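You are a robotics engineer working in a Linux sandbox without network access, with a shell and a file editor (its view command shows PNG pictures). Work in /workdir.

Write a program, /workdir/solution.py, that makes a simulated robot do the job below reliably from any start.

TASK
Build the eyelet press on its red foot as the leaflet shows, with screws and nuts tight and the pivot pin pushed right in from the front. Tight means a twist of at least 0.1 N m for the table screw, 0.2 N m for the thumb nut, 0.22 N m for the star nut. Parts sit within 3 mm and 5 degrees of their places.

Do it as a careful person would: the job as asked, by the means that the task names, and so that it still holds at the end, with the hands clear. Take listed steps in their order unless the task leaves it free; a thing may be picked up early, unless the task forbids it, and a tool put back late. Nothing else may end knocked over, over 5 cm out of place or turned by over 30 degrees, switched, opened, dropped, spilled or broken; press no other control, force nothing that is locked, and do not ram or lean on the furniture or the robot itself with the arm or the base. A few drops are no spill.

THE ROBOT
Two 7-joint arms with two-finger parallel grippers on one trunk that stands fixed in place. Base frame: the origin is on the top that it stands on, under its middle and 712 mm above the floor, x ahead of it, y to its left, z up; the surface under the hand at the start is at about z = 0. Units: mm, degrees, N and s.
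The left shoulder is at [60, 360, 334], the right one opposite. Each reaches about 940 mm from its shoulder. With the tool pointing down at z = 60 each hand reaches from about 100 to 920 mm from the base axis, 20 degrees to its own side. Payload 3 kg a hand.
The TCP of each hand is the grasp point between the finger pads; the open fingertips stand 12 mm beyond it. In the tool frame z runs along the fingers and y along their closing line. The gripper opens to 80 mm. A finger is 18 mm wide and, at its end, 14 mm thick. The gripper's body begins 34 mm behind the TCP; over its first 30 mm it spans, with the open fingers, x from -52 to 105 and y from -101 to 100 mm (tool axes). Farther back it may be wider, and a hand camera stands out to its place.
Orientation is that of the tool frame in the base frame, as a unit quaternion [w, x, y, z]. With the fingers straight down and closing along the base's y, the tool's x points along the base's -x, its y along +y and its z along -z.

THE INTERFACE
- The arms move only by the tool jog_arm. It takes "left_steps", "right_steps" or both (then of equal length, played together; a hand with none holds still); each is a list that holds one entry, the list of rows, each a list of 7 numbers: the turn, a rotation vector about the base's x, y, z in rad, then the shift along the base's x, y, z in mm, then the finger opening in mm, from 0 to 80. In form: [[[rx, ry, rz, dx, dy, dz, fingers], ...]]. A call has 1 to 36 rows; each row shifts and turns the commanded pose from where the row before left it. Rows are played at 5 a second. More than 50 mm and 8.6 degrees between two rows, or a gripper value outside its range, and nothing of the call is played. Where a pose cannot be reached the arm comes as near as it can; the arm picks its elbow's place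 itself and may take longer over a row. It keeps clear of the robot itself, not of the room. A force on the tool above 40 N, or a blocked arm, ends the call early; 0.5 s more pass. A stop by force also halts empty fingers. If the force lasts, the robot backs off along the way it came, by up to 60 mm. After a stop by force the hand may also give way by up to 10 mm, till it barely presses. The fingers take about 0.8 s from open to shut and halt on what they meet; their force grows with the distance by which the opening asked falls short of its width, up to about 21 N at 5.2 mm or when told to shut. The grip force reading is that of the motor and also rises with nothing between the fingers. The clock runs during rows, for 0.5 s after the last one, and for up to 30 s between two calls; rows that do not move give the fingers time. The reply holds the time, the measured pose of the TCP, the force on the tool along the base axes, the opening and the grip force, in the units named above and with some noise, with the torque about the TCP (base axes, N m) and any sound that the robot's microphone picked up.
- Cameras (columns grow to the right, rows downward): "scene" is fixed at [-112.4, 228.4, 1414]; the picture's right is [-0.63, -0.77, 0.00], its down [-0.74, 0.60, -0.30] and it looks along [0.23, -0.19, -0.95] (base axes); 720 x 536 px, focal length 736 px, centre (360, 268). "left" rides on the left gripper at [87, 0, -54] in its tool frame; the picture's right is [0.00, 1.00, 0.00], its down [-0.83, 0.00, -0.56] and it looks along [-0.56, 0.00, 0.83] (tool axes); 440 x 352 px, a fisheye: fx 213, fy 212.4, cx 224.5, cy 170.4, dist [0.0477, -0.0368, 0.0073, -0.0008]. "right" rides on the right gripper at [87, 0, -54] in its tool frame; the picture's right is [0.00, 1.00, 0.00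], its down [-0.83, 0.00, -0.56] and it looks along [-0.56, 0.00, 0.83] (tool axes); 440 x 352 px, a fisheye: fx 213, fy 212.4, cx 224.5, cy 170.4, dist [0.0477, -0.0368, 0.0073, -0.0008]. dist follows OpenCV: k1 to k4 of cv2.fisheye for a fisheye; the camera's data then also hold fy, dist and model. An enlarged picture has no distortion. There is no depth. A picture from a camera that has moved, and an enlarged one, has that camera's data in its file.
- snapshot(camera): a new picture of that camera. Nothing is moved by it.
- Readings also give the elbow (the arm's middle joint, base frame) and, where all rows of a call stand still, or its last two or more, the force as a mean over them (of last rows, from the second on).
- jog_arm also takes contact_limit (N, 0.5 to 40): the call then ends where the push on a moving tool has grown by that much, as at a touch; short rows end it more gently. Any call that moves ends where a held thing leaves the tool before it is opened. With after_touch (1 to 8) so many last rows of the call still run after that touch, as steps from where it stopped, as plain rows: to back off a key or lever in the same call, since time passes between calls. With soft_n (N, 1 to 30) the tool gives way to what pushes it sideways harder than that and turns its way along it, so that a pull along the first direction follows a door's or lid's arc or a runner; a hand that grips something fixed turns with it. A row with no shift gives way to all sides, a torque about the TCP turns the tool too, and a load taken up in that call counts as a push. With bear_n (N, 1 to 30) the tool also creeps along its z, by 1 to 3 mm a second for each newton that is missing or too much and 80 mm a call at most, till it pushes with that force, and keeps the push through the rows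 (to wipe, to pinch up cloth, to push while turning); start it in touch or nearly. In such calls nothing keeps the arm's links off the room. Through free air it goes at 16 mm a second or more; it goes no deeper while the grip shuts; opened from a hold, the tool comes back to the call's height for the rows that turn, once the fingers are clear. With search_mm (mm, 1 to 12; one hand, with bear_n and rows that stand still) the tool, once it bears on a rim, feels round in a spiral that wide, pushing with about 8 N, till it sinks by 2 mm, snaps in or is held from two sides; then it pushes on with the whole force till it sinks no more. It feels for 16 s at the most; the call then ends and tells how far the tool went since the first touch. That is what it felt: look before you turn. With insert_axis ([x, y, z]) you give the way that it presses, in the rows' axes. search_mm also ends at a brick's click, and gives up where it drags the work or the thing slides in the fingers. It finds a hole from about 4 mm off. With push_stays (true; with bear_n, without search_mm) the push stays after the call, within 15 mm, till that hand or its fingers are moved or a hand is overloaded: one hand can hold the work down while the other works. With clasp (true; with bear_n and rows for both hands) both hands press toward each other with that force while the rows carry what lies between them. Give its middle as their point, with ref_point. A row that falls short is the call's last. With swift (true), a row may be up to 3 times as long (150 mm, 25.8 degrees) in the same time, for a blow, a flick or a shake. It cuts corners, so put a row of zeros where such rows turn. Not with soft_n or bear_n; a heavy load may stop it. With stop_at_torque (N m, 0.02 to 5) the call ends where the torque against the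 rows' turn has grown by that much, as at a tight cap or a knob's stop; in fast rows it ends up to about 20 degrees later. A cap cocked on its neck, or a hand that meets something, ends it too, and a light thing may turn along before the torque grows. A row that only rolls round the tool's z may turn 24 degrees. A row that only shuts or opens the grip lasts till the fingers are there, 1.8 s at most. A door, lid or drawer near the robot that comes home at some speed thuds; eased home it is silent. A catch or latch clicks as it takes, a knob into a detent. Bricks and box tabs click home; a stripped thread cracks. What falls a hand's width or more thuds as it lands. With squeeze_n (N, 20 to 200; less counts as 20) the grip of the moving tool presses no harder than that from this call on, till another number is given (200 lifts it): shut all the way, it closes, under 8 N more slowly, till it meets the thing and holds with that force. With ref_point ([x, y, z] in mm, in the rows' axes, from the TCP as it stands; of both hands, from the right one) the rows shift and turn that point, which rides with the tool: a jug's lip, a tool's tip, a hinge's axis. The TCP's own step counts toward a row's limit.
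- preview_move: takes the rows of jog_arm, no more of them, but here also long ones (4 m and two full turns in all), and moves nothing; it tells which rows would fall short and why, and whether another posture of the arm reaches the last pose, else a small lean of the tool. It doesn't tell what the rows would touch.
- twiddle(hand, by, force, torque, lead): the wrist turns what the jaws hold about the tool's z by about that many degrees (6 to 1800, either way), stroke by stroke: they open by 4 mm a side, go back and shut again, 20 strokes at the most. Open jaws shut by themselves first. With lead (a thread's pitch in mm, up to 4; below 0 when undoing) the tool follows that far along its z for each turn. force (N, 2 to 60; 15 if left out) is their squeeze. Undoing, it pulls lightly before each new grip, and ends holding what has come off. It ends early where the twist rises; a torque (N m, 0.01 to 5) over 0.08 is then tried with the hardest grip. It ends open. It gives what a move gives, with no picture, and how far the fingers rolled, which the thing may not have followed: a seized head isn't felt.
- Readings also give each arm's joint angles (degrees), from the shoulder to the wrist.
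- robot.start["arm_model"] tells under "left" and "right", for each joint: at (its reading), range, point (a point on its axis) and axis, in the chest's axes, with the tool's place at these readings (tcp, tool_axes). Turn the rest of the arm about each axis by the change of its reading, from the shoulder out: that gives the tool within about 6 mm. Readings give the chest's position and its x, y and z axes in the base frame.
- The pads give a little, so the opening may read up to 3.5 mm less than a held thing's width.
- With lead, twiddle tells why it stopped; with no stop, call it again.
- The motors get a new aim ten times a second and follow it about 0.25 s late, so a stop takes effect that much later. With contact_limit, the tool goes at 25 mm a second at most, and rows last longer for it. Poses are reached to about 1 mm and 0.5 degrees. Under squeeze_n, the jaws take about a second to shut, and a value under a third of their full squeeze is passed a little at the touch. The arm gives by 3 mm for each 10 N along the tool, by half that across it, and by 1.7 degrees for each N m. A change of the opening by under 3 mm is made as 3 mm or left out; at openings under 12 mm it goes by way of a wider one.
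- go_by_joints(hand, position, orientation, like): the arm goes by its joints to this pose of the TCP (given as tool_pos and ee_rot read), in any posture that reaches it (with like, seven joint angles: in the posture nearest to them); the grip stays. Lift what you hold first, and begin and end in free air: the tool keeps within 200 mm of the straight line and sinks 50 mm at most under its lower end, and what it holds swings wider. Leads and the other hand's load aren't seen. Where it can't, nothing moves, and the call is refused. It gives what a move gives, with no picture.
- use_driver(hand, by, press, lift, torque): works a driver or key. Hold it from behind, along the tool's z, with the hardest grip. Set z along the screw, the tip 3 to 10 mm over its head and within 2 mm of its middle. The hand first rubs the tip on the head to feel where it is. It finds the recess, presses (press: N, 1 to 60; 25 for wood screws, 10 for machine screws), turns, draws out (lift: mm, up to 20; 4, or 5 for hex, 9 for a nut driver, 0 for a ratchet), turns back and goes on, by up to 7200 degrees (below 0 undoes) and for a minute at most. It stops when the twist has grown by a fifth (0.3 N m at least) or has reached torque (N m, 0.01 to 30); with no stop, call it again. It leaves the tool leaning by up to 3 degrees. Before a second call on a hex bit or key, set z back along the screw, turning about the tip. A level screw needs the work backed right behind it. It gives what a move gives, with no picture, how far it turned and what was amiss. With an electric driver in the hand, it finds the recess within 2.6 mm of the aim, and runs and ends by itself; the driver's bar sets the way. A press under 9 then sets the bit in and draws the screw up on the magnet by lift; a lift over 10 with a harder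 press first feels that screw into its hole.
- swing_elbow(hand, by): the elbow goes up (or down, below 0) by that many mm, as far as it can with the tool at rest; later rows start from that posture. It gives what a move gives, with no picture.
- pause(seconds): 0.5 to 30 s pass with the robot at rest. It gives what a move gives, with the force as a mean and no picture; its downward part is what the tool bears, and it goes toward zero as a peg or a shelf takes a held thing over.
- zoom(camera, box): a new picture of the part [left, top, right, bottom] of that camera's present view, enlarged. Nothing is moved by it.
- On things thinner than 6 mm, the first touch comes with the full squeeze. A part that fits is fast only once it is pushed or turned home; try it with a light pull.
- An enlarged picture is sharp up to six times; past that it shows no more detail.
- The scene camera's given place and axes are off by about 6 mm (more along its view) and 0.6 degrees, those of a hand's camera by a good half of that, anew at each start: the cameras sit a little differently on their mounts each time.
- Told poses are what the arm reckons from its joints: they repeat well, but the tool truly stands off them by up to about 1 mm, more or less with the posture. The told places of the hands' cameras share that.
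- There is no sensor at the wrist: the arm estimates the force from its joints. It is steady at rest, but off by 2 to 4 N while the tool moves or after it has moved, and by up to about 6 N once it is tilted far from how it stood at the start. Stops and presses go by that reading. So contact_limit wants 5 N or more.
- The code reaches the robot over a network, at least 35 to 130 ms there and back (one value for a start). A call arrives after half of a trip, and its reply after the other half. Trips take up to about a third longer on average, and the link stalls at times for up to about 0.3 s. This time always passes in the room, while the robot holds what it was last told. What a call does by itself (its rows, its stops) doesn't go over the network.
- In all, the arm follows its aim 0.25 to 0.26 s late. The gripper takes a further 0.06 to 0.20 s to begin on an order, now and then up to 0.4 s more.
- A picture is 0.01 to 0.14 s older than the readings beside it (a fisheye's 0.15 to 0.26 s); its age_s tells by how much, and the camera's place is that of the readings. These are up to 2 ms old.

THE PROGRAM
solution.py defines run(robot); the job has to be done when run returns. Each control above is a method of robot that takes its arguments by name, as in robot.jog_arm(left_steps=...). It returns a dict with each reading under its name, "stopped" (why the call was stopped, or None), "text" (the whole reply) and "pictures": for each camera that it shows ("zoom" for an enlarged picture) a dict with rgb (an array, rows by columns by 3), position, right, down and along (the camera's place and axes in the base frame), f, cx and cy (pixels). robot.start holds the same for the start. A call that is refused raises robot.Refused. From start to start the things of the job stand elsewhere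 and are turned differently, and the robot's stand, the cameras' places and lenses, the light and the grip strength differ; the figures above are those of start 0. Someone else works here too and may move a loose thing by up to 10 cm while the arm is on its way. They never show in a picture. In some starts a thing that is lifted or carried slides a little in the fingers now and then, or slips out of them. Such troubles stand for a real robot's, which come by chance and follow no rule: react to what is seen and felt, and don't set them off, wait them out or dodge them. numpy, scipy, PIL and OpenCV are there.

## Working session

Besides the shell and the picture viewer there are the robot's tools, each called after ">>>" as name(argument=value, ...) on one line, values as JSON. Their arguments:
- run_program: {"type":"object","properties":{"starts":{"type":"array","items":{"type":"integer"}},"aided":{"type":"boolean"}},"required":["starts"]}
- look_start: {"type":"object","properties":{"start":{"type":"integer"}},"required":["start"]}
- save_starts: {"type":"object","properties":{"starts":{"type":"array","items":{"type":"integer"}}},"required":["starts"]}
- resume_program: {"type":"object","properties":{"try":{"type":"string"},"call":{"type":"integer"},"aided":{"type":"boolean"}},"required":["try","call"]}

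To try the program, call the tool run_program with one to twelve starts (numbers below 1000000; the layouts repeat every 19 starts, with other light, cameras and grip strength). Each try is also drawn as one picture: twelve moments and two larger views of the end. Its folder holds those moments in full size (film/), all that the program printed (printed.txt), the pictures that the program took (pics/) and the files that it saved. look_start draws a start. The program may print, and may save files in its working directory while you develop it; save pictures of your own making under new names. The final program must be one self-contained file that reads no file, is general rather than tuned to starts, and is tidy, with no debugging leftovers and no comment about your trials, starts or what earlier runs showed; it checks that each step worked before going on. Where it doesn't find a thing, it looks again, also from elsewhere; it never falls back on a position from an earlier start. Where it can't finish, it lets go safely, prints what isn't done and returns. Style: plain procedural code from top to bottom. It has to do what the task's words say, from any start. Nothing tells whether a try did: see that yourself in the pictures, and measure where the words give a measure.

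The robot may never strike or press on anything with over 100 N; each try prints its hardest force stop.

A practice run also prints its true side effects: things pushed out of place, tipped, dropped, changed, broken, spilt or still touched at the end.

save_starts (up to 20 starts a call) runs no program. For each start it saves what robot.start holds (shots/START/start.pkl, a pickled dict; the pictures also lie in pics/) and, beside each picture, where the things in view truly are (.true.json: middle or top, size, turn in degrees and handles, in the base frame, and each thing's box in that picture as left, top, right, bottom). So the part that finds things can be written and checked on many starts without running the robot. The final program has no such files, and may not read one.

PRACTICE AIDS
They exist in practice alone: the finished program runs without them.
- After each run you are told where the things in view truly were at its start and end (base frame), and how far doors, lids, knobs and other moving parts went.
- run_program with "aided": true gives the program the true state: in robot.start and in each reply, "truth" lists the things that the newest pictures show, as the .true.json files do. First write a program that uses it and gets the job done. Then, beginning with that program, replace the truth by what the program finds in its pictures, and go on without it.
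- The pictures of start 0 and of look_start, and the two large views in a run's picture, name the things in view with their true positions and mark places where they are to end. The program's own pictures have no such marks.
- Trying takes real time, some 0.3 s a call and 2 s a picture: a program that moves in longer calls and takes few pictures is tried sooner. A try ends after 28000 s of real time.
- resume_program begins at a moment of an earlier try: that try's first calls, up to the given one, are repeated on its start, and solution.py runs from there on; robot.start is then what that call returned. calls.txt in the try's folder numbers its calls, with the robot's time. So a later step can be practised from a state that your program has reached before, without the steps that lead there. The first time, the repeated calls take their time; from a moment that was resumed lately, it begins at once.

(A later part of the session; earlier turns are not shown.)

```bash
cd /workdir && cat dev/drive.py dev/job.py
```

```text
REAR, TIP_DOWN = frame((-80, 0, 0), tilt=90), frame((0, 0, 101), tilt=90)
SCREW_TWIST = .45


def leaves_rear_free(grip):
    return upright(grip) and hands_gap((grip, 33), (REAR, 33)) > 5


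def from_behind(hand):
    return state['held'][hand][1][2, 0] > .9


def get_driver():
    """Gives the hand that holds the driver from behind."""
    hand = holder('driver') or fetch('driver', [], suits=leaves_rear_free)
    if not from_behind(hand):
        mark('held driver')
        state['first grip'] = inv(state['held'][hand][1]), state['width'][hand]
        hand_over(hand, REAR, 33)
        mark('passed driver')
    return holder('driver')


def shaft_end(views):
    """The pixel at which the driver ends, from the edges that stay put in pictures with different backgrounds."""
    slopes = [sum(dot(slope, slope) for slope in (cv2.Sobel(view['tone'], cv2.CV_32F, *order) for order in ((1, 0), (0, 1))))
              / (4 * view['grain']) ** 2 for view in views]
    lasting = np.sqrt(np.sort(slopes, axis=0)[1])
    for least in (7, 10, 14, 5):
        mask = cv2.morphologyEx(np.uint8(lasting > least), cv2.MORPH_CLOSE, np.ones((1, 25)))
        count, labels, stats, _ = cv2.connectedComponentsWithStats(cv2.morphologyEx(mask, cv2.MORPH_OPEN, np.ones((41, 15))))
        if count > 1:
            rows, columns = np.nonzero(labels == 1 + stats[1:, cv2.CC_STAT_AREA].argmax())
            end = columns[rows < rows.min() + 20]
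            if 4.5 < len(end) / 20 * 245 / views[0]['f'] < 8.3:
                return np.array([np.median(end) + .5, rows.min() + 2])
    raise Trouble('the tip of the driver is not to be seen')


def see_tip(hand):
    """Sees how the driver, held from behind, leans in the fingers."""
    start, views, length = tool(hand), [], np.linalg.norm(carry(state['held'][hand][1], (101, 0, 0)))
    for shift in disc(30, sides=5):
        glide(hand, start @ frame((*shift, 0)), contact_limit=10)
        views += pictures(hand, carry(tool(hand), (0, 0, 181)), 55)
    eye = state['lens'][hand]['place'] @ state['mount'][hand]
    ray = unit(eye[:3, :3] @ np.r_[(shaft_end(views) - views[0]['centre']) / views[0]['f'], 1])
    ahead = -ray @ eye[:3, 3]
    tip = eye[:3, 3] + ray * (ahead + np.sqrt(length ** 2 + ahead ** 2 - eye[:3, 3] @ eye[:3, 3]))
    log('TIP', views[-1]['n'], tip)
    state['held'][hand] = 'driver', nudge([0, 0, 0, *np.degrees(np.cross(UP, tip / length))]) @ frame((0, 0, length - 101), tilt=-90)


def touch_with_tip(hand, place, within):
    """Lowers the upright driver onto a place; gives how far above it the tip seems to have stopped."""
    target = seen_shift(hand, 'foot', place[:3, 3]) @ place @ TIP_DOWN @ inv(state['held'][hand][1])
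    careful(hand, raised(target, 22))
    careful(hand, raised(target, within))
    line_up(hand, raised(target, within), .4)
    advance(hand, -UP, 2 * within + 2, 6)
    return (tool(hand) - target)[2, 3]


def turn_driver(hand):
    """Presses the bit on a screw's head and turns it, till the twist has grown or the wrist has had its turn. Tells which."""
    before = read(hand, 'ft_torque')[2]
    jog(hand, [STILL] * 5, bear_n=10)
    idle, twists = (before + read(hand, 'ft_torque')[2]) / 2, [0, 0]
    while len(twists) < 22 and np.mean(twists[-2:]) < SCREW_TWIST:
        jog(hand, [[0, 0, -np.radians(5), 0, 0, 0]] * 2 + [STILL] * 2, bear_n=10)
        twists.append(read(hand, 'ft_torque')[2] - idle)
    log('   turns', np.array(twists), read(hand, 'width'))
    jog(hand, [[0, 0, np.radians(2.5), 0, 0, 2]] * 6)
    return np.mean(twists[-2:]) >= SCREW_TWIST


def drive_once(name):
    """Sets the bit on a screw and gives it the wrist's whole turn at the most. Tells if the screw got tight."""
    hand, foot = get_driver(), state['things']['foot']
    head = foot @ frame((SEATS[name][1][0, 3], 0, 32))
    plan = bring(hand, [(0, head @ frame(yaw=yaw) @ TIP_DOWN) for yaw in ANY_WAY], [frame(roll=roll) for roll in range(0, 201, 50)], 40)
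    head = plan['place'] @ inv(TIP_DOWN)
    see_tip(hand)
    longer = touch_with_tip(hand, frame(carry(foot, (0, 16, 28)) - head[:3, 3]) @ head, 10)
    log('longer', longer)
    state['held'][hand] = 'driver', state['held'][hand][1] @ frame((longer, 0, 0))
    careful(hand, raised(tool(hand), 44), limit=20)
    careful(hand, raised(head, 40) @ TIP_DOWN @ inv(state['held'][hand][1]))
    see_tip(hand)
    touch_with_tip(hand, head, 3.5)
    tight = turn_driver(hand)
    careful(hand, raised(tool(hand), (plan['top'] - tool(hand))[2, 3]), 2, 20)
    return tight


def drive(name):
    """Tightens a screw that has been run down: the bit turns on the head till it drops in and the twist has grown."""
    if not any(drive_once(name) for _ in range(3)):
        raise Trouble(f'{name} did not get tight')


def put_back(name):
    """Lays the driver where it was taken from, or beside that place."""
    if name not in state['homes']:
        return
    home, others = state['homes'][name], cKDTree(points_of(without(state['things'], name)))
    strayed = (state['first seen'].get(name, home) - home)[:3, 3] * [1, 1, 0]
    home = frame(unit(strayed) * min(np.linalg.norm(strayed) / 2, 35)) @ home
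    if name in state['things'] and alike(state['things'][name], home, 30, 15):
        return
    places = [(np.hypot(*shift) / 3, frame((*shift, 0)) @ home) for shift in [(0, 0), *disc(30, sides=6), *disc(60, sides=8)]]
    goals = [(cost, place) for cost, place in places if others.query(points_of({name: place}))[0].min() > 3]
    goals.append((np.linalg.norm(strayed) / 3, state['homes'][name]))
    hand = holder(name) or fetch(name, goals)
    if from_behind(hand):
        hand_over(hand, *state['first grip'])
    try:
        set_down(holder(name), goals)
    except NoWay:
        put_aside(holder(name))
        set_down(fetch(name, goals), goals)
# For each thread: its pitch, the degrees that a stroke may have, the height of the fingertips, and that of the part when it is down.
THREADS = dict(screw=(1., (240, 120, 70), 29, 10), thumb=(1., (70, 45), 40.5, 30), star=(1.25, (120, 70), 118, 110))
NUTS = ('thumb', 'star')
# A stroke on a nut ends at this twist (N m). Weaker fingers slip on it before; then the twists of their strokes have to add up.
NUT_TWIST, TWISTS_IN_ALL = .55, 1.2
# Parts that are let go this far above their seats.
RELEASE = dict(tube=16, thumb=6, star=7.8)
# How far before their seats parts may meet a second rim that has to be felt round.
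RIMS = dict(tube=[81.7], arm=[21.7], ram=[53.5])
# Parts that sit loose in their seats till another one is in.
SECURED_BY = dict(table='screw2', spring='ram', lever='pin')
# How far the things that others sit on may seem off their noted poses: sideways, in height, in tilt and in yaw.
GIVE = dict(foot=(1, .1, .01, .3), arm=(1, 1, .8, .8))
# Moves from the seat that the hand needs room for.
MOVES = dict(tube=[frame((0, 0, 13))], thumb=[frame((0, 0, 4.5))], star=[frame((0, 0, 3))], pin=[frame((0, -41, 0)), LEVEL])


def aim(hand, name, turn, way):
    """Lines the held part up just before its seat; gives the tool's pose with the part seated."""
    base, _, entry = SEATS[name]
    for _ in range(3):
        views = pictures(hand, seat_of(name)[:3, 3] - way * entry, 50) + check_hold(hand)
        see_hold(hand, views, (.7, .3, .1, .3, .3, .3))
        seen = settle(base, state['things'][base], views + regard(hand, base, state['things'][base]), GIVE[base])[0]
        target = seen @ SEATS[name][1] @ turn @ inv(state['held'][hand][1])
        ready = frame(-way * (entry + 4)) @ target
        done = alike(tool(hand), ready, 2.5, 1)
        line_up(hand, ready)
        if done:
            break
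    return target


def wiggle(hand, way, radius):
    """Presses the held part along the way while it circles and turns to and fro a little."""
    angles = np.arange(12) * np.pi / 5
    path = radius * np.c_[np.outer(.013 * np.sin(2 * angles), way), spin(unit(np.cross(way, (1, 2, 3))), way, angles)]
    jog(hand, [STILL] * 3 + list(np.diff([STILL, *path, STILL], axis=0)), bear_n=10, insert_axis=way.tolist())


def push_home(hand, name, target, way):
    """Moves the part along the way till the tool is at the target; on a rim it feels for the opening. Tells if it got there."""
    def left():
        return (target - tool(hand))[:3, 3] @ way
    release, rims, radii = RELEASE.get(name, 0), [SEATS[name][2], *RIMS.get(name, [])], [2., 1.4, .7]
    while True:
        advance(hand, way, max(0, left() - release + (0 if name == 'tube' else 3)))
        if left() < release + 2 or not radii or slipped_out(hand):
            return left() < release + 2 and not slipped_out(hand)
        log('   stuck, left %.1f' % left())
        met = [rim for rim in rims if -2.5 < left() - rim < 3.5]
        if met:
            rims.remove(met[0])
            jog(hand, [STILL] * 5, bear_n=10, search_mm=4, insert_axis=way.tolist())
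        else:
            wiggle(hand, way, radii.pop())
        log('   pushed, left %.1f' % left())


def stroke(hand, start, degrees, opening, **options):
    """Grips, turns (slowly, if up to a torque), opens and goes back. Gives the degrees turned and the twist that was felt."""
    count = int(np.ceil(degrees / (3.5 if options else 20)))
    line_up(hand, start, .7, .01)
    jog(hand, [[*STILL, 0]])
    stopped = jog(hand, [[0, 0, -np.radians(degrees) / count, 0, 0, 0]] * count, **options)
    turned, twist = (yaw_of(start @ FLIP) - yaw_of(tool(hand) @ FLIP) + 60) % 360 - 60, read(hand, 'ft_torque')[2]
    jog(hand, [[*STILL, opening], STILL, STILL])
    twist = NUT_TWIST if 'torque' in (stopped or '') else twist - read(hand, 'ft_torque')[2]
    log('   stroke %.0f %.2f' % (turned, twist))
    count = int(np.ceil(max(turned, 1) / 20))
    jog(hand, [[0, 0, np.radians(turned) / count, 0, 0, 0]] * count + [STILL])
    return turned, twist


def height_over(hand, name, seat, guess):
    """How far above its seat the camera sees a part, or the guess if it doesn't see it well."""
    pose = raised(seat, guess)
    pose, score, _ = settle(name, pose, regard(hand, name, pose), (.5, .5, 3, .01, .01, 30 * (name == 'star') + .01), about=pose)
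    return (pose - seat)[2, 3] if score > .25 else guess


def come_to_turn(name, seat):
    """Takes a hand down round a screw or nut, to where its strokes begin; gives the plan and the seat as that hand sees it."""
    _, strokes, tips, down = THREADS[kind(name)]
    grip, width = frame((0, 0, tips + 12 - down)) @ FLIP, GRIPS[kind(name)][-1][3]
    places = [(0, seat @ frame(yaw=yaw)) for yaw in range(0, 360, 5)]

    def plan_for(things, limit=45.):
        best = None
        for (more, degrees), hand in product(zip((0, 10, 20), strokes), HANDS):
            moves = [frame(yaw=-turn) for turn in np.linspace(0, degrees, 2 + degrees // 20)]
            plan = reach(hand, name, places, grip, width - 3, scenes_for(hand, without(things, name)), moves, limit=limit - more)
            if plan:
                best, limit = dict(plan, degrees=degrees), plan['cost'] + more
        return best
    plan = plan_for(state['things'])
    for _ in range(2):
        plan = plan or make_room(name, [], 55, plan_for) and plan_for(state['things'])
    plan = plan or plan_for(state['things'], np.inf)
    if not plan:
        raise Trouble(f'no way to turn the {name}')
    log(short(plan), plan['degrees'])
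    hand = plan['hand']
    set_fingers(hand, plan['width'] + PLAY)
    go_to_top(plan)
    go_in(plan, plan['bend'])
    shift = seen_shift(hand, 'foot', seat[:3, 3])
    start = shift @ plan['place'] @ grip
    line_up(hand, raised(start, 18), .4)
    if advance(hand, -UP, 18 if name in NUTS else 22, 6, 1):
        start = raised(start, (tool(hand) - start)[2, 3] + 1.5)
    if abs(start[2, 3] - tips - 12) > 3.5:
        raise Trouble(f'the fingers met something at the {name}')
    return dict(plan, start=start), shift @ seat


def run_down(name):
    """Turns a part down its thread with the fingers, stroke by stroke: a screw till it is down, a nut till it is tight."""
    pitch, _, _, down = THREADS[kind(name)]
    home = raised(seat_of(name), down - SEATS[name][1][2, 3])
    plan, seat = come_to_turn(name, home)
    hand, opening, count, twists, done = plan['hand'], plan['width'] + PLAY, 0, 0, False
    due = seen = (state['things'][name] - home)[2, 3]
    while not done and due > -4:
        count += 1
        start = raised(plan['start'], 0 if name in NUTS else max(0, min(due, seen) - 2))
        if name in NUTS and min(due, seen + .5) < .7:
            # The strokes differ in length, so that they don't all end between two ribs.
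            turned, twist = stroke(hand, start, min(plan['degrees'], 65) - 5 * (count % 6), opening, stop_at_torque=NUT_TWIST)
            twists += twist
        else:
            turned, _ = stroke(hand, start, np.clip(max(due, seen - .7) * 360 / pitch, 45, plan['degrees']), opening)
        due, seen = np.array([due, seen]) - pitch * max(turned, 15) / 360
        if count % 4 == 0 or due < .1:
            seen = height_over(hand, name, seat, max(seen, 0))
        log('   height %.1f %.1f' % (due, seen))
        done = due < .1 and seen < 1.2 and (twists > TWISTS_IN_ALL or name not in NUTS)
        state['things'][name] = raised(home, 0 if done else max(due, seen, 0))
    withdraw(plan, name)
    if not done:
        raise Trouble(f'the {name} did not go down its thread')


def rests_at(name):
    """The pose of a part that has just been put in."""
    return raised(seat_of(name), RELEASE[name] if name in NUTS else 0)


def seen_at(name, place, views):
    pose, score, sight = settle(name, place, views, (1.5, 2, 2, 2))
    return sight > .1 and score > (.32 if name == 'spring' else .25) and alike(pose, place, 6, 6)


def check_seat(name, views):
    """Notes the part as built in if these views, or closer ones, show it in its place."""
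    place = state['things'][name]
    if not (views and seen_at(name, place, views)):
        views = close_views(name, place)
        if not seen_at(name, place, views):
            forget(name)
            raise Trouble(f'the {name} is not in its seat')
    state['placed'].append(name)


def mount(name):
    """Fetches a part and puts it in its seat."""
    for _, place in equals(name, rests_at(name)):
        if name in state['things'] and alike(state['things'][name], place, 2.5, 9):
            state['things'][name] = place
            return check_seat(name, [])
    entry, moves = SEATS[name][2], MOVES.get(name, [LEVEL])
    way = seat_of(name)[:3, 1] if name == 'pin' else -UP
    rise, goals = 25 if name == 'pin' else max(25, entry + 6) - moves[0][2, 3], equals(name, seat_of(name))
    suits = upright if name in NUTS else firm
    if holder(name) and not suits(inv(state['held'][holder(name)][1])):
        raise NoWay(f'the {name} cannot be put in as it is held')
    hand = holder(name) or fetch(name, goals, moves, rise, suits)
    mark('held ' + name)
    plan = bring(hand, goals, moves, rise)
    careful(hand, frame(-way * (entry + 5)) @ plan['place'] @ inv(state['held'][hand][1]), 2)
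    turn = inv(seat_of(name)) @ plan['place']
    target = aim(hand, name, turn, way)
    if not push_home(hand, name, target, way):
        glide(hand, frame(-way * (entry + 5 + (tool(hand) - target)[:3, 3] @ way)) @ tool(hand), 5, contact_limit=25)
        raise Trouble(f'the {name} did not go home')
    if name == 'pin':
        advance(hand, way, 5, 16)
    log('left', (target - tool(hand))[:3, 3] @ way)
    let_go(hand)
    state['things'][name] = rests_at(name) @ turn
    check_seat(name, withdraw(plan, name))


def clear_ground(name):
    """Moves the parts away that would be hard to take once this one is built in."""
    later = list(SEATS)[list(SEATS).index(name) + 1:]
    for other in later:
        future = {**state['things'], name: seat_of(name)}
        if other in future and not in_holder(other):
            near = cKDTree(points_of({name: future[name]})[:, :2]).query(future[other][:2, 3])[0] < 150
            if near and not plan_aside(other, future, 30):
                set_aside(other, 55)


STEPS = [(take_stock, 'parts'), (mount, 'table'), (mount, 'screw1'), (mount, 'screw2'), (run_down, 'screw2'), (run_down, 'screw1'),
         (drive, 'screw1'), (drive, 'screw2'), (put_back, 'driver'), (mount, 'anvil'), (mount, 'guide'),
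         (mount, 'thumb'), (run_down, 'thumb'), (mount, 'tube'), (clear_ground, 'arm'), (mount, 'arm'), (mount, 'spring'), (mount, 'collar'),
         (mount, 'ram'), (mount, 'star'), (run_down, 'star'), (mount, 'lever'), (mount, 'pin')]


def back_off(hand):
    """Takes the hand back into free air the way it came, and notes if a thing has slipped out of it."""
    plan = state['plans'].pop(hand, None)
    if slipped_out(hand):
        name, hold = state['held'].pop(hand)
        state['trail'][name].insert(0, frame(ball_of(name, tool(hand) @ hold)[:3] * [1, 1, 0]) @ grounded(name, LEVEL))
        state['tried'] = None
    if plan:
        if tool(hand)[2, 3] < plan['bend'][2, 3]:
            glide(hand, raised(tool(hand), (plan['bend'] - tool(hand))[2, 3]), 5, contact_limit=20)
        for pose in [*plan['corners'], plan['top']]:
            if pose[2, 3] > tool(hand)[2, 3] - 10:
                glide(hand, frame((pose - tool(hand))[:3, 3]) @ tool(hand), 5, 2, contact_limit=20)
    if hand not in state['held']:
        set_fingers(hand, max(state['opening'][hand], 30.))


def empty_hands():
    for hand, (name, _) in list(state['held'].items()):
        if name == 'driver':
            put_back(name)
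        else:
            put_aside(hand)


def recover(trouble, tries):
    """After a step that went wrong: hands clear, a thing that is still held put down if need be, and a new look round."""
    for hand in HANDS:
        back_off(hand)
    if isinstance(trouble, Blocked) and state['tried']:
        state['failed'].append(state['tried'])
    state['tried'] = None
    for part, securing in SECURED_BY.items():
        if part in state['placed'] and securing not in state['placed']:
            state['placed'].remove(part)
            state['done'].remove(STEPS.index((mount, part)))
    if tries % 2 == 0 or isinstance(trouble, NoWay):
        empty_hands()
    if state['done'] and not state['held']:
        refresh()


def steps_left():
    return [index for index in range(len(STEPS)) if index not in state['done']]


def work():
    """Takes the steps in their order; one that goes wrong is tried again, but not for ever."""
    tries, trouble, index = [0] * len(STEPS), None, 0
    while steps_left() and max(tries) < 9:
        try:
            if trouble:
                recover(trouble, tries[index])
            trouble, index = None, steps_left()[0]
            action, name = STEPS[index]
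            action(name)
            state['done'].add(index)
            mark(action.__name__ + ' ' + name)
        except (Trouble, state['robot'].Refused) as caught:
            trouble = caught
            tries[index] += 1
            print(f'{STEPS[index][1]}: {trouble}')
            log('TROUBLE', STEPS[index][0].__name__, STEPS[index][1], trouble)
            mark('trouble')


def run(robot):
    begin(robot)
    work()
    for action, *hand in [(back_off, 'left'), (back_off, 'right'), (empty_hands,), (park, 'left'), (park, 'right')]:
        try:
            action(*hand)
        except (Trouble, robot.Refused) as trouble:
            print(f'while clearing up: {trouble}')
    for index in steps_left():
        print('not done:', STEPS[index][0].__name__.replace('_', ' '), STEPS[index][1])
```

```bash
cd /workdir && cat dev/head.py dev/geo.py dev/kin.py dev/debug.py dev/step.py dev/t2.py res.sh
```

```text
"""Builds the eyelet press on its foot, step by step as the leaflet shows. Units: mm, degrees, N."""
from itertools import combinations, product

import cv2
import numpy as np
from scipy.optimize import least_squares
from scipy.sparse.csgraph import dijkstra
from scipy.spatial import cKDTree
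from scipy.spatial.transform import Rotation

HANDS = ('left', 'right')
OTHER = {'left': 'right', 'right': 'left'}
state = {}


class Trouble(Exception):
    """A step did not work."""


class Blocked(Trouble):
    """An arm could not go the way that was planned."""


class NoWay(Trouble):
    """A thing cannot be set down where it is wanted with the grip that it is held in."""
AHEAD, LEFT, UP = np.eye(3)


def frame(at=(0, 0, 0), yaw=0., tilt=0., roll=0.):
    """A pose: turned about z by yaw, then about its own y by tilt and its own x by roll."""
    pose = np.eye(4)
    pose[:3, :3] = Rotation.from_euler('ZYX', [yaw, tilt, roll], degrees=True).as_matrix()
    pose[:3, 3] = at
    return pose


def nudge(step):
    """The pose that shifts by step[:3] (mm) and turns by the rotation vector step[3:] (degrees)."""
    pose = np.eye(4)
    pose[:3, :3] = cv2.Rodrigues(np.radians(np.array(step[3:], float)))[0]
    pose[:3, 3] = step[:3]
    return pose


def inv(pose):
    return np.linalg.inv(pose)


def carry(pose, points):
    return np.asarray(points, float) @ pose[:3, :3].T + pose[:3, 3]


def yaw_of(pose):
    return np.degrees(np.arctan2(pose[1, 0], pose[0, 0]))


def raised(pose, height):
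    return frame((0, 0, height)) @ pose


def difference(pose, target):
    """The turn (rad) and shift from one pose to another, as in a row."""
    return np.r_[Rotation.from_matrix(target[:3, :3] @ pose[:3, :3].T).as_rotvec(), target[:3, 3] - pose[:3, 3]]


def alike(pose, other, distance, angle):
    change = difference(pose, other)
    return np.linalg.norm(change[3:]) < distance and np.degrees(np.linalg.norm(change[:3])) < angle


def first(row):
    return row[0]
SHOULDER = {'left': np.array([60., 360., 334.]), 'right': np.array([60., -360., 334.])}
MIRROR = {'left': np.array([-1., 1, -1, 1, -1, 1, -1]), 'right': np.ones(7)}
JOINT_RANGE = np.array([[-164., 164], [-99, 99], [-164, 164], [6, 174], [-164, 164], [-33, 179], [-209, 119]])
UPPER, FORE, CRANK, WRIST, HAND = 316., 384., 82.5, 88., 207.


def dot(a, b):
    return (a * b).sum(-1)


def unit(v):
    return v / (np.linalg.norm(v, axis=-1, keepdims=True) + 1e-12)


def spin(v, axis, angle):
    """Turns vectors that stand square to the axis about it (rad)."""
    return v * np.cos(angle)[..., None] + np.cross(axis, v) * np.sin(angle)[..., None]


def angle_about(axis, a, b):
    return np.arctan2(dot(axis, np.cross(a, b)), dot(a, b))


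def forward(hand, joints):
    """Tool poses (n, 4, 4) and the arm's skeleton for rows of joint angles."""
    q = np.radians(np.atleast_2d(joints) * MIRROR[hand]).T
    up = np.tile([0., 0, 1], (q.shape[1], 1))
    axis2 = spin(np.tile([0., 1, 0], (q.shape[1], 1)), up, q[0])
    upper = spin(up, axis2, q[1])
    axis4 = spin(axis2, upper, q[2])
    fore = spin(upper, axis4, q[3])
    axis6 = spin(axis4, fore, q[4])
    z = spin(fore, axis6, q[5])
    back = np.cross(axis6, z)
    x = spin(back, z, q[6])
    top = SHOULDER[hand] + UPPER * upper
    elbow = top + CRANK * np.cross(axis4, upper)
    root = elbow - CRANK * np.cross(axis4, fore)
    wrist = root + FORE * fore
    knuckle = wrist - WRIST * back
    poses = np.tile(np.eye(4), (len(z), 1, 1))
    poses[:, :3] = np.stack([x, np.cross(z, x), z, knuckle + HAND * z], -1)
    return poses, dict(top=top, elbow=elbow, root=root, wrist=wrist, knuckle=knuckle,
                       axis2=axis2, axis4=axis4, axis6=axis6, upper=upper, fore=fore)


def inverse(hand, pose, last=np.arange(-207., 119, 4)):
    """All elbow-up postures that reach the pose, one or two for each angle of the last joint."""
    z = np.tile(pose[:3, 2], (len(last), 1))
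    back = spin(np.tile(pose[:3, 0], (len(last), 1)), z, -np.radians(last) * MIRROR[hand][6])
    axis6 = np.cross(z, back)
    reach = pose[:3, 3] - HAND * z + WRIST * back - SHOULDER[hand]
    d = np.linalg.norm(reach, axis=1)
    n = reach / d[:, None]
    a, b = np.hypot(UPPER, CRANK), np.hypot(FORE, CRANK)
    found = []
    with np.errstate(invalid='ignore', divide='ignore'):
        alpha = np.arccos((a * a + d * d - b * b) / (2 * a * d)) + np.arctan2(CRANK, UPPER)
        beta = np.arccos((b * b + d * d - a * a) / (2 * b * d)) + np.arctan2(CRANK, FORE)
        across = axis6 - n * dot(n, axis6)[:, None]
        swivel = np.arccos(dot(n, axis6) / np.tan(beta) / np.linalg.norm(across, axis=1))
        for side in (1, -1):
            out = spin(unit(across), n, side * swivel)
            upper = n * np.cos(alpha)[:, None] + out * np.sin(alpha)[:, None]
            fore = n * np.cos(beta)[:, None] - out * np.sin(beta)[:, None]
            axis4 = np.cross(out, n)
            for flip in (1, -1):
                q1 = np.arctan2(flip * upper[:, 1], flip * upper[:, 0])
                axis2 = np.stack([-np.sin(q1), np.cos(q1), 0 * q1], -1)
                q6 = (angle_about(axis6, fore, z) + 1.) % (2 * np.pi) - 1.
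                q = np.stack([q1, flip * np.arccos(upper[:, 2]), angle_about(upper, axis2, axis4), alpha + beta,
                              angle_about(fore, axis4, axis6), q6, q1], -1)
                q = np.degrees(q) * MIRROR[hand]
                q[:, 6] = last
                found.append(q[(joint_room(q) > 0) & (out[:, 2] > 0)])
    return np.concatenate(found)


def joint_room(q):
    return np.minimum(q - JOINT_RANGE[:, 0], JOINT_RANGE[:, 1] - q).min(-1)


# ---- development only ----
import pickle, time, functools, traceback, warnings; warnings.simplefilter("ignore")
np.set_printoptions(precision=2, suppress=True, linewidth=170)
LOG = open('log.txt', 'w'); VIEWS = []; T0 = time.time(); CALLS = [0]
def log(*a): print('[%d %.0fs]' % (CALLS[0], state.get('reading', {}).get('clock', 0)), *a, file=LOG, flush=True)
def pp(T): return '(%.1f %.1f %.1f | %.1f %.1f %.1f)' % (*T[:3, 3], *Rotation.from_matrix(T[:3, :3]).as_euler('ZYX', degrees=True))
def short(a):
    if isinstance(a, np.ndarray): return pp(a) if a.shape == (4, 4) else str(a) if a.size < 9 else '<arr>'
    if isinstance(a, (list, tuple)): return '[' + ' '.join(short(x) for x in a) + ']' if len(a) < 9 else '<%d>' % len(a)
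    if isinstance(a, dict) and 'grip' in a: return '<%s tilt %.0f cost %.0f %.0f wait %.0f at %s top %s>' % (a['hand'], np.degrees(np.arcsin(a['grip'][2, 0])), a['cost'], a.get('total', 0), a['wait'][0], pp(a['place'] @ a['grip'] @ FLIP), a['top'][:3, 3].round())
    if isinstance(a, dict): return '<view>' if 'tone' in a else '{' + ' '.join(f'{k}={short(v)}' for k, v in a.items()) + '}' if len(a) < 9 and 'tree' not in a else '<dict>'
    return '%.2f' % a if isinstance(a, float) else str(a)
def traced(*names):
    for n in names:
        def wrap(f):
            @functools.wraps(f)
            def g(*a, **k):
                t = time.process_time()
                try: r = f(*a, **k)
                except Exception as e: log(f.__name__, *map(short, a), 'RAISED', repr(e)); raise
                log(f.__name__, *map(short, a), short(k) if k else '', '->', short(r), 'cpu %.1f' % (time.process_time() - t)); return r
            return g
        globals()[n] = wrap(globals()[n])
_ask, _make_view, _look = ask, make_view, look
def ask(control, **k):
    if state['reading'].get('clock', 0) > globals().get('CLOCK_CAP', 4700): raise SystemError('time cap')
    try: r = _ask(control, **k)
    except state['robot'].Refused as e: log('REFUSED', control, str(e)[:200], k.get('hand'), np.round(k.get('like', 0)), *[read(h, 'joint angles').round() for h in HANDS]); raise
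    CALLS[0] += 1
    extra = [l for l in r['text'].split('\n') if l and not l.startswith(('left_', 'right_', 'chest', 'clock', 'stops so far', 'head pan', 'left joints allow', 'right joints allow', 'hardest press of base'))]
    if control != 'zoom' and control != 'snapshot' and (extra or r.get('stopped')): log('  >', control, ' / '.join(extra)[:400])
    if 'robot' in ' '.join(extra) or 'at its end' in ' '.join(extra): log('JOINTS', 'left' if 'left_steps' in k else 'right', *[read(h, 'joint angles').tolist() for h in HANDS])
    return r
def make_view(camera, picture): return dict(_make_view(camera, picture), rgb=picture['rgb'])
def look(*a):
    v = _look(*a)
    if v:
        v['n'] = len(VIEWS); w = {k: x for k, x in v.items() if k not in ('tone', 'rgb')}
        VIEWS.append(dict(w, jpg=cv2.imencode('.webp', v['rgb'], [cv2.IMWRITE_WEBP_QUALITY, 97])[1], call=CALLS[0]))
    return v
def snapshot_state():
    s = {k: v for k, v in state.items() if k not in ('robot', 'reading', 'lens', 'rated')}
    s['lens'] = {c: {k: v for k, v in l.items() if k != 'rgb'} | dict(shape=l['rgb'].shape) for c, l in state['lens'].items()}
    return pickle.loads(pickle.dumps(s))
MARKS = []
def mark(tag): MARKS.append((tag, CALLS[0], snapshot_state())); log('MARK', tag)
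def finish():
    mark('end'); pickle.dump(dict(views=VIEWS, marks=MARKS, fits=FITS), open('dump.pkl', 'wb'))
    log('real %.0f cpu %.0f' % (time.time() - T0, time.process_time()))

_settle = settle
QUIET = [0]
def settle(name, pose, views, spread, *a, **k):
    r = _settle(name, pose, views, spread, *a, **k)
    if not QUIET[0]:
        d = difference(pose, r[0]); R = k['about'][:3, :3] if k.get('about') is not None else np.eye(3)
        log('   fit', name, [v.get('n') for v in views], 'hold' if k.get('about') is not None else '', 'd', d[3:] @ R, np.degrees(d[:3] @ R), 'score %.2f sight %.2f' % r[1:])
        FITS.append((name, [v.get('n') for v in views], pose, r[0], k.get('things') or all_things(), CALLS[0]))
    return r
FITS = []
_candidates = candidates
def candidates(*a, **k):
    QUIET[0] += 1
    try: r = _candidates(*a, **k)
    finally: QUIET[0] -= 1
    for n in dict.fromkeys(x[1] for x in r):
        R = [x for x in r if x[1] == n]
        log('   found', n, pp(R[0][2]), ' '.join('%.2f' % x[0] for x in R))
    return r
def resume(robot, blob):
    import base64, zlib
    CALLS[0] = FIRST_CALL
    state.update(pickle.loads(zlib.decompress(base64.b64decode(blob))), robot=robot, reading=dict(robot.start))
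    for l in state['lens'].values(): l['rgb'] = np.zeros(l['shape'], np.uint8)
_search = search
def search(name, views):
    mark('search ' + name)
    _search(name, views)
    log('RESULT', name, name in state['things'] and (pp(state['things'][name]), ball_of(name, state['things'][name])[:3]))
_examine = examine
def examine(name, place, hints):
    n = len(VIEWS); QUIET[0] += 1
    try: r = _examine(name, place, hints)
    finally: QUIET[0] -= 1
    r = sorted(r, key=first, reverse=True)
    log('EXAMINE', name, ball_of(name, place)[:3], 'views', n, len(VIEWS) - 1, *['%.2f %s' % (s, pp(p)) for s, p in r[:2]])
    if r: FITS.append((name, list(range(n, len(VIEWS))), place, r[0][1], all_things(), CALLS[0]))
    return r

traced('plan_move', 'take', 'bring', 'aim', 'push_home', 'set_down', 'make_room', 'hand_over', 'refresh')
ONLY = list(range(23))
_run, _begin = run, begin
def begin(robot):
    if 'BLOB' in globals(): resume(robot, BLOB)
    else: _begin(robot)
    state['done'] |= set(range(len(STEPS))) - set(globals().get('ONLY', range(99)))
def run(robot):
    try:
        _run(robot); print('END', steps_left())
    except Exception: log(traceback.format_exc()); print('FAILED', traceback.format_exc()[-300:])
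    finish()
#!/bin/bash
# usage: res.sh RUN MARK module   -> builds solution.py that resumes from that mark
cd /workdir
python - "$1" "$2" <<'P'
import pickle,sys,glob,zlib,base64
r=glob.glob(f'runs/{sys.argv[1]}*')[0];d=pickle.load(open(r+'/dump.pkl','rb'))
import os;m=[x for x in d['marks'] if x[0]==sys.argv[2] and x[1]<=int(os.environ.get('BY',1e9))][-1]
open('dev/blob.py','w').write('FIRST_CALL = %d\nBLOB = %r\n'%(m[1],base64.b64encode(zlib.compress(pickle.dumps(m[2])))))
print('try',r[5:],'call',m[1])
P
./mk.sh debug blob $3
```

```bash
cd /workdir && cat dev/e15.py tmp/probe.py tmp/plantest.py tmp/hard.py dev/offl.py; ls runs | tail -30; cat dev/parts.py | sed -n 1,82p
```

```text
def run(robot):
    resume(robot, BLOB)
    try:
        name = 'star'; things = state['things']
        for hand in HANDS:
            for tilt, yaws in ((-30, (-120, -90, -150)), (-15, (-120, -150)), (-45, (-120,)), (30, (60, 0)), (45, (60, 0, 120)), (50, (60, 0, 120))):
                for yaw in yaws:
                    _, grip, width = [r for r in grips_of(name) if abs(np.degrees(np.arcsin(r[1][2, 0])) - tilt) < 1][0]
                    place = frame(things[name][:3, 3], yaw)
                    keep = BERTHS.copy(); BERTHS[:, 3] -= 22
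                    plan = reach(hand, name, [(0, place)], grip, 44, scenes_for(hand, without(things, name)))
                    BERTHS[:] = keep
                    if not plan: print(hand, tilt, yaw, 'no plan'); continue
                    log('PROBE', short(plan), plan['joints']); got = ''
                    try:
                        set_fingers(hand, 52.); go_to_top(plan); got = 'top'; go_in(plan, plan['bend']); got = 'bend'
                        r = ask('preview_move', **{hand + '_steps': [[[0, 0, 0, 0, 0, -25, 52]]]})
                        advance(hand, -UP, tool(hand)[2, 3] - (place @ grip)[2, 3])
                    except Trouble as e: got += ' ' + str(e)[:40]
                    d = difference(tool(hand), place @ grip)
                    print(hand, tilt, yaw, 'cost %.0f wait %.0f' % (plan['cost'], plan['wait'][0]), got, d[3:].round(1), np.degrees(d[:3]).round(1))
                    log('REACHED', hand, *[read(h, 'joint angles').tolist() for h in HANDS])
                    back_off(hand)
    except Exception: log(traceback.format_exc()); print(traceback.format_exc())
    finish()
exec(open('dev/offl.py').read())
import re
d=dumpof(sys.argv[1]);restore(d);last=None
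for l in open(f'runs/{sys.argv[1]}/log.txt'):
    if 'PROBE' in l: print(l[l.index('<'):][:100])
    m=re.search(r'(JOINTS) (\w+) (\[.*?\]) (\[.*?\])',l)
    if m and 'PROBE' in (last or ''):
        h=m[2];q=dict(left=np.array(eval(m[3])),right=np.array(eval(m[4])))
        P,B=arm_balls(h,q[h]);P=P[0];B=B[0];O=robot_balls(OTHER[h],q[OTHER[h]],hand_balls(80))
        def near(A,C):
            G=np.linalg.norm(A[:,None,:3]-C[:,:3],axis=2)-A[:,3:]-C[:,3];i,j=np.unravel_index(G.argmin(),G.shape);return '%.0f(%d,%d)'%(G.min(),i,j)
        H=carry_balls(P[None],hand_balls(52))[0]
        print('   ',q[h].round(),'box-col',[round(box_gap(P,52,c[None,:3],c[3:]+30)+30) for c in COLUMNS[5:]],'hand-col',near(H,COLUMNS[5:]),'link-col',near(B[7:],COLUMNS),'link-mast',near(B[7:],STAND[:-10]),'link-other',near(B[7:],O),'self',near(np.r_[B[14:],H],B[:6]))
        last=None
    if 'PROBE' in l: last=l
exec(open('dev/offl.py').read())
import os
LAY=pickle.load(open('tmp/layouts.pkl','rb'))
def colgap(T,op):
    local=(COLUMNS[:,:3]-T[:3,3])@T[:3,:3];local[:,1]=abs(local[:,1])
    return min((np.linalg.norm(np.maximum(np.maximum(lo-local,local-hi),0),axis=1)-COLUMNS[:,3]).min() for lo,hi in hand_boxes(op))
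def desc(p):
    g=p['grip'];c=colgap(p['place']@g,p['width']+PLAY)
    return '%s%d:%.0f'%(p['hand'][0],round(np.degrees(np.arcsin(g[2,0]))),p.get('total',p['cost']))+('~' if abs((p['top']-p['bend'])[:2,3]).max()>1 else '')+('^' if p['corners'] else '')+(' col%.0f'%c if c<37 else '')
def take(n,p):
    ev.append((n,'(%.0f %.0f) take '%tuple(th[n][:2,3])+desc(p),p['total']));state['homes'].setdefault(n,th[n]);forget(n);state['held'][p['hand']]=n,inv(p['grip']);state['width'][p['hand']]=p['width']
def set_down(h,goals):
    n,hold=state['held'][h];p=reach(h,n,goals,inv(hold),state['width'][h],scenes_for(h,th),spare=2)
    if not p: raise NoWay('no set down '+n)
    del state['held'][h];th[n]=p['place'];ev.append((n,'down (%.0f %.0f):%.0f'%(*p['place'][:2,3],p['cost']),p['cost']))
def slide(n,p):
    a=th[n][:2,3].copy();th[n]=frame(p['place'][:3,0]*p['length'])@th[n];ev.append((n,'(%.0f %.0f) SLIDE %s to (%.0f %.0f)'%(*a,desc(p),*th[n][:2,3]),99))
for arg in sys.argv[1:]:
    L,*only=arg.split(':');L=int(L)
    state.clear();state.update(things=dict(LAY[L]),held={},width={},homes={},trail={},placed=[],reading={h+'_joint angles':[-45,-30,0,115,0,95,0] for h in HANDS},failed=[]);th=state['things'];t=time.time();row=[]
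    state['first seen']=dict(th)
    for act,n in STEPS[1:]:
        ev=[];t1=time.time()
        try:
            if only and n not in only and not(n=='screw1' and act is drive and 'driver' in only): pass
            elif act is mount:
                base,seat,entry=SEATS[n];moves=MOVES.get(n,[LEVEL])
                fetch(n,equals(n,seat_of(n)),moves,25 if n=='pin' else max(25,entry+6)-moves[0][2,3],upright if n in NUTS else firm);state['held'].clear()
            elif act is clear_ground: act(n)
            elif act is drive and n=='screw1': fetch('driver',[],suits=leaves_rear_free)
            elif act is put_back: act(n)
        except Trouble as e: ev.append((n,'FAIL '+str(e),99));state['held'].clear()
        if act is mount: th[n]=seat_of(n);state['placed'].append(n)
        if len(ev)>1 or ev and (ev[0][2]>30 or 'col' in ev[0][1] or '^' in ev[0][1]): row.append(', '.join(a+' '+b for a,b,_ in ev)+(' [%.0fs]'%(time.time()-t1) if time.time()-t1>40 else ''))
    print(L,'%.0fs'%(time.time()-t),' | '.join(row),flush=True)
exec(open('dev/offl.py').read())
LAY=pickle.load(open('tmp/layouts.pkl','rb'))
def colgap(T,op):
    local=(COLUMNS[:,:3]-T[:3,3])@T[:3,:3];local[:,1]=abs(local[:,1])
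    return min((np.linalg.norm(np.maximum(np.maximum(lo-local,local-hi),0),axis=1)-COLUMNS[:,3]).min() for lo,hi in hand_boxes(op))
for L,n in ((16,'collar'),(0,'star'),(9,'star')):
    state.clear();state.update(things=dict(LAY[L]),held={},width={},homes={},trail={},placed=[],reading={h+'_joint angles':[-45,-30,0,115,0,95,0] for h in HANDS},failed=[]);th=state['things']
    for m in SEATS:
        if m==n: break
        th[m]=seat_of(m)
    print(L,n,pp(th[n]),{k:v[:2,3].round() for k,v in th.items() if np.linalg.norm((v-th[n])[:2,3])<250})
    x,tips,yaws,width,_=GRIPS[n][0]
    for hand in HANDS:
      sc=scenes_for(hand,without(th,n))
      for tilt in (20,30,38,45,50,55):
        for off in (0,6):
            h=tips+12*np.cos(np.radians(tilt))+10*abs(np.sin(np.radians(tilt)))
            g=frame((off,0,h),0,tilt)@FLIP
            p=reach(hand,n,[(0,th[n]@frame(yaw=y)) for y in range(0,360,15 if n=='collar' else 30)],g,width,sc)
            if p: print('  ',hand,tilt,off,'cost %.0f'%p['cost'],'yaw %.0f'%yaw_of(p['place']),'col %.0f'%colgap(p['place']@g,width+PLAY),p['joints'].round(),p['top'][:3,3].round())
# offline: loads all final modules; restore(run, mark) sets state from a dump
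import pickle,time,sys,glob,os
for f in 'head geo kin mod parts fit see body io plan find survey grasp handle drive job'.split():
    if os.path.exists(f'/workdir/dev/{f}.py'): exec(compile(open(f'/workdir/dev/{f}.py').read(),f+'.py','exec'))
np.set_printoptions(precision=2,suppress=True,linewidth=170)
def pp(T): return '(%.1f %.1f %.1f | %.1f %.1f %.1f)' % (*T[:3, 3], *Rotation.from_matrix(T[:3, :3]).as_euler('ZYX', degrees=True))
def dumpof(run): return pickle.load(open(glob.glob(f'/workdir/runs/{run}*/dump.pkl')[-1] if '_' not in str(run) else f'/workdir/runs/{run}/dump.pkl','rb'))
def restore(d,mark=-1):
    m=d['marks'][mark] if isinstance(mark,int) else [x for x in d['marks'] if x[0]==mark][-1]
    state.clear();state.update(pickle.loads(pickle.dumps(m[2])));state.setdefault('reading',{});state.setdefault('whites',dict(left=[],right=[],scene=[]))
def vw(w):
    rgb=cv2.imdecode(w['jpg'],1);t=w['told']
    v=make_view(w['camera'],dict(rgb=rgb,position=t[:3,3],right=t[:3,0],down=t[:3,1],along=t[:3,2],f=w['f'],cx=w['centre'][0],cy=w['centre'][1]))
    return dict(w,tone=v['tone'],rgb=rgb)
def overlay(v,items=(),k=1,things=None):
    im=cv2.resize((255*(v['rgb']/255.)**.7).astype(np.uint8)[:,:,::-1],None,fx=k,fy=k,interpolation=cv2.INTER_CUBIC)
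    for n,T in items:
        w=screened(v,n,T,things if things is not None else dict(items));m=model_of(n);to=inv(eye_of(v))@T
        for u in project(v,carry(to,m['points'][in_sight(m,w,to,w['blockers'])])): cv2.circle(im,tuple(int(a) for a in (u*k-.5)*16),10,(0,255,0),-1,cv2.LINE_AA,4)
    cv2.putText(im,'%s %s'%(v['camera'],v.get('n')),(im.shape[1]//2-40,14),0,.5,(255,0,255),1)
    return im
def sheet(ims,out='tmp/a.png',cols=4,size=440):
    ims=[cv2.resize(i[:,(i.shape[1]-i.shape[0])//2:][:,:i.shape[0]],(size,size),interpolation=cv2.INTER_AREA) for i in ims]
    while len(ims)%cols: ims.append(ims[0]*0)
    cv2.imwrite(out,np.vstack([np.hstack(ims[i:i+cols]) for i in range(0,len(ims),cols)]))
039_start62
040_start62
041_start66
041_start73
041_start76
041_start83
042_start100
042_start101
042_start102
042_start103
042_start104
042_start105
042_start106
042_start107
042_start96
042_start97
042_start98
042_start99
043_start96
044_start96
045_start96
046_start96
047_start100
047_start101
047_start103
047_start96
047_start97
047_start99
048_start107
049_start103
SIDEWAYS, OTHER_SIDE, LENGTHWAYS = frame(roll=90), frame(roll=-90), frame(tilt=90)
SHEET, CAGE = frame(tilt=-63.2), frame((0, 0, 265), tilt=-90)
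CHEEK = [[34.3, 22], [66.3, 22], [66.3, 71], [59.3, 78], [41.3, 78], [34.3, 71]]
STAR = disc(2, sides=48) * (17.25 + 1.93 * np.cos(np.arange(48) * np.pi / 4))[:, None]
MODELS = dict(
    foot=build(prism(oblong(194, 84, 50, 0, 12), 1, 19), prism(oblong(190, 80, 50), 19, 20, ''), hole(disc(10.3), 20),
               *[hole(disc(5.8, x), 20) for x in (-28, 28)],
               *[prism(disc(10.4, x, side * y), 20, 24.3, 't', weight=.3) for x, y in ((-33, 35), (137, 31)) for side in (1, -1)],
               prism(disc(6.1, 63), 20, 40.4, 's'), prism(oblong(20, 20, 117), 20, 98.5, 'bs', weight=2),
               prism(oblong(16.5, 16.5, 117), 98.5, 101.7, 't'), prism(disc(8, 117), 101.7, 121.2, 's'), gap=4),
    tray=build(prism(oblong(199, 148), 0, 8, 'tb'), prism(oblong(90.7, 32, -50, 52, 4), 8, 17.5, 't'),
               prism(oblong(32, 32, 22.2, 52, 4), 8, 19.8, 't'), hole(disc(10.4, 22.2, 52), 19.8),
               prism(oblong(32, 32, 72.1, 52, 4), 8, 37.5, 't'), prism(oblong(11.7, 23.8, -24), 8, 13, 't'),
               *[prism(oblong(7.3, 6, x, y), 8, 20.5, 't') for x in (61.5, 78) for y in (-36.5, -50.3)], gap=5),
    leaflet=build(prism(oblong(54, 123, 46, -134, 7), -1, 0, 't', SHEET, 2), prism(oblong(297, 420, 148.5), -2, 0, 't', SHEET),
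                  *[hole(oblong(88, 80, 141 + 88 * row, 80 * column), 0, SHEET, .5) for row in (0, 1) for column in range(-2, 3)],
                  *[hole(oblong(88, width, 53, y), 0, SHEET, .5) for width, y in ((80, 160), (160, 40), (160, -120))], gap=10),
    fan=build(prism(disc(40, 10, -75), 40, 42, '', CAGE),
              *lathed(CAGE, (-5, 200, ''), (28, 268, '')), prism(disc(268), 28, 38, 't', CAGE, 3),
              *lathed(CAGE, (38, 268, ''), (73, 185, 't'), (81, 90, 't')),
              prism(disc(100), -110, -5, '', CAGE), prism(disc(205, -10), 0, 22, 't'),
              prism(disc(60, 40), 22, 220, ''), prism(disc(70, -62), 22, 55, ''), gap=12),
    driver=build(*lathed(LENGTHWAYS, (-25, 24.8, ''), (-8, 25.5, 'bs'), (-3, 23, 's'), (0, 16, 'st')),
                 *lathed(LENGTHWAYS, (-103, 18, ''), (-100, 26, 'bs'), (-95, 31, 's'), (-88, 32.5, 'st'), (-58, 32.5, 's'),
                         (-40, 29.5, 's'), (-25, 24.8, 's')),
                 prism(disc(6), 0, 86, 'st', LENGTHWAYS), *lathed(LENGTHWAYS, (86, 5.6, ''), (97, 5.4, 's'), (101, 1.5, 's'))),
    table=build(prism(oblong(80, 54, corner=4.2), 0, 8), hole(disc(10.9), 8), *[hole(disc(6.65, x), 8) for x in (-28, 28)]),
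    screw=build(prism(disc(11), 18, 21.3), prism(disc(5.9), 1, 18, 's'), prism(disc(9), 21.3, 22, ''), prism(disc(4), 0, 1, ''), gap=2),
    anvil=build(prism(disc(20), 20.5, 30), prism(disc(9.8), 0, 20.5, 's'), prism(disc(5), 30, 34, 't', weight=.3)),
    guide=build(prism(oblong(36, 48, corner=2), 0, 10), prism(oblong(5, 48, -15.5), 10, 18, 'ts'), hole(disc(6.6, 4), 10)),
    thumb=build(prism(disc(25.8), 6.8, 16), prism(disc(15), 0, 6.8, 'bs'), hole(disc(6.3), 16)),
    tube=build(prism(oblong(32, 32, corner=3.4), 0, 60), hole(oblong(20.9, 20.9), 60)),
    arm=build(prism(oblong(156, 34, 59, 0, 7.8), 0, 21.6), hole(oblong(20.6, 20.6, 117), 21.6), hole(disc(13), 22),
              prism(disc(30.9, sides=12), 21.6, 24.6, 't'), prism(CHEEK, 6.7, 12.7, at=SIDEWAYS),
              prism(CHEEK, -12.7, -6.7, at=SIDEWAYS), prism(oblong(3, 13.4, 35.8), 22, 56.9, 't'),
              hole(disc(8.8, 50.3, 65), 12.7, SIDEWAYS), hole(disc(8.8, 50.3, -65), 12.7, OTHER_SIDE)),
    spring=build(prism(disc(22.2), .5, 24.5), hole(disc(15), 24.5), prism(disc(19), 0, .5, '')),
    collar=build(prism(disc(32), 0, 8), hole(disc(9), 8)),
    ram=build(prism(disc(22), 79.5, 88), prism(disc(11.8), 0, 79.5, 's')),
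    star=build(prism(STAR, 5, 16), prism(disc(18), 0, 5, 'bs'), hole(disc(8.5), 16)),
    lever=build(prism(disc(17.6), -130, -76, 'bs', LENGTHWAYS), prism(oblong(64, 11.8, -44), -7, 7, 'tb'),
                prism([[-8, -12], [8, -12], [12, -8], [12, 8], [8, 12], [-8, 12], [-12, 8], [-12, -8]], -5.9, 5.9, at=SIDEWAYS),
                hole(disc(9), 5.9, SIDEWAYS), hole(disc(9), 5.9, OTHER_SIDE)),
    pin=build(prism(disc(19), 0, 12, at=SIDEWAYS), prism(disc(8), -36, 0, 's', SIDEWAYS)),
)
NEUTRAL = (-.05, .03)
COLOURS = dict(leaflet=((-1.3, -.4), (.15, .7), (.02, .3)), fan=((-.7, .2), (-.7, -.15), (-.2, .05)),
               foot=((-1.3, -.7), (.4, .7), (.15, .35)), arm=((-1.35, -.7), (.35, .65), (.12, .3)),
               tray=((-.9, -.2), (.55, 1.1), (-.25, -.05)), driver=((-.9, -.2), (-.8, -.3), (-.05, .2)),
               table=((-.95, -.4), (0, .18), NEUTRAL), collar=((-.95, -.4), (0, .18), NEUTRAL),
               screw=((-1, -.2), (0, .25), NEUTRAL), ram=((-.9, -.2), (0, .2), NEUTRAL),
               guide=((-.6, .3), (0, .22), NEUTRAL), spring=((-1.3, -.6), (-.55, -.25), (-.03, .08)),
               anvil=((-1.15, -.4), (.6, 1.15), (-.27, -.1)), thumb=((-1.15, -.4), (.6, 1.15), (-.27, -.1)),
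               pin=((-.8, -.2), (.9, 1.3), (-.45, -.28)), tube=((-1.6, -.8), (-.08, .1), NEUTRAL),
               star=((-1.6, -.85), (-.08, .1), NEUTRAL), lever=((-1.7, -.95), (-.08, .1), NEUTRAL))
LEVEL, ALL_ROUND = np.eye(4), range(0, 360, 4)
# The poses of things that are the right way up, and the yaws in which they are looked for.
UPRIGHT = dict(foot=[(LEVEL, ALL_ROUND)], tray=[(LEVEL, ALL_ROUND)], leaflet=[(LEVEL, range(-20, 21, 2))],
               fan=[(LEVEL, range(-30, 51, 5))], driver=[(frame((0, 0, 12.3), tilt=3.5), range(0, 360, 3))],
               table=[(LEVEL, range(0, 180, 6))], guide=[(LEVEL, range(0, 360, 9))], tube=[(LEVEL, range(0, 90, 10))],
               arm=[(LEVEL, ALL_ROUND)], star=[(LEVEL, range(0, 60, 12))], anvil=[(LEVEL, [0]), (frame((0, 0, 8)), [0])],
               lever=[(frame((0, 0, height), tilt=-1.3), ALL_ROUND) for height in (12.3, 20.3)],
               pin=[(frame((0, 0, 9.4), roll=-8.7), range(0, 360, 10))],
               **{name: [(LEVEL, [0])] for name in ('thumb', 'spring', 'collar', 'screw', 'ram')})
# The tilts and rolls in which parts may come to rest when they fall.
FALLEN = dict(screw=[(81.5, 0), (180, 0)], anvil=[(76, 0), (90, 0), (152, 0)], thumb=[(51.5, 0), (90, 0), (180, 0)],
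              guide=[(90, 0), (-90, 0), (14.5, 180), (0, 90), (0, -90)], tube=[(90, 0)], arm=[(0, 92), (0, -92)], spring=[(90, 0)],
              ram=[(86.3, 0), (180, 0)], star=[(0, 90), (180, 0)], lever=[(2, 90)], pin=[(0, 90)])
# These lie on their sides, at a height and a slope that have to be seen.
LYING = ('lever', 'driver')
# The axes of round things.
AXES = dict(driver=0, pin=1, **dict.fromkeys(('screw', 'anvil', 'thumb', 'spring', 'collar', 'ram'), 2))
# The score from which a thing counts as found, where it isn't the usual one.
SURE = dict(leaflet=.28, fan=.28, tray=.28, driver=.27)
# The leaflet's order: what each part sits on, its seat there, and how far before the seat it first meets something.
SEATS = dict(table=('foot', frame((0, 0, 20)), 0), screw1=('foot', frame((-28, 0, 16)), 12), screw2=('foot', frame((28, 0, 16)), 12),
             anvil=('foot', frame((0, 0, 7.5)), 20.5), guide=('foot', frame((59, 0, 20)), 20.5),
             thumb=('foot', frame((63, 0, 30)), 10.5), tube=('foot', frame((117, 0, 20)), 101.5),
             arm=('foot', frame((0, 0, 80)), 41.5), spring=('arm', frame((0, 0, 22)), 3),
             collar=('foot', frame((117, 0, 102)), 19.5), ram=('arm', frame((0, 0, -31.5)), 79.5),
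             star=('foot', frame((117, 0, 110)), 11.5), lever=('arm', frame((50.3, 0, 65)), 25),
             pin=('arm', frame((50.3, -12.7, 65)), 36))
```

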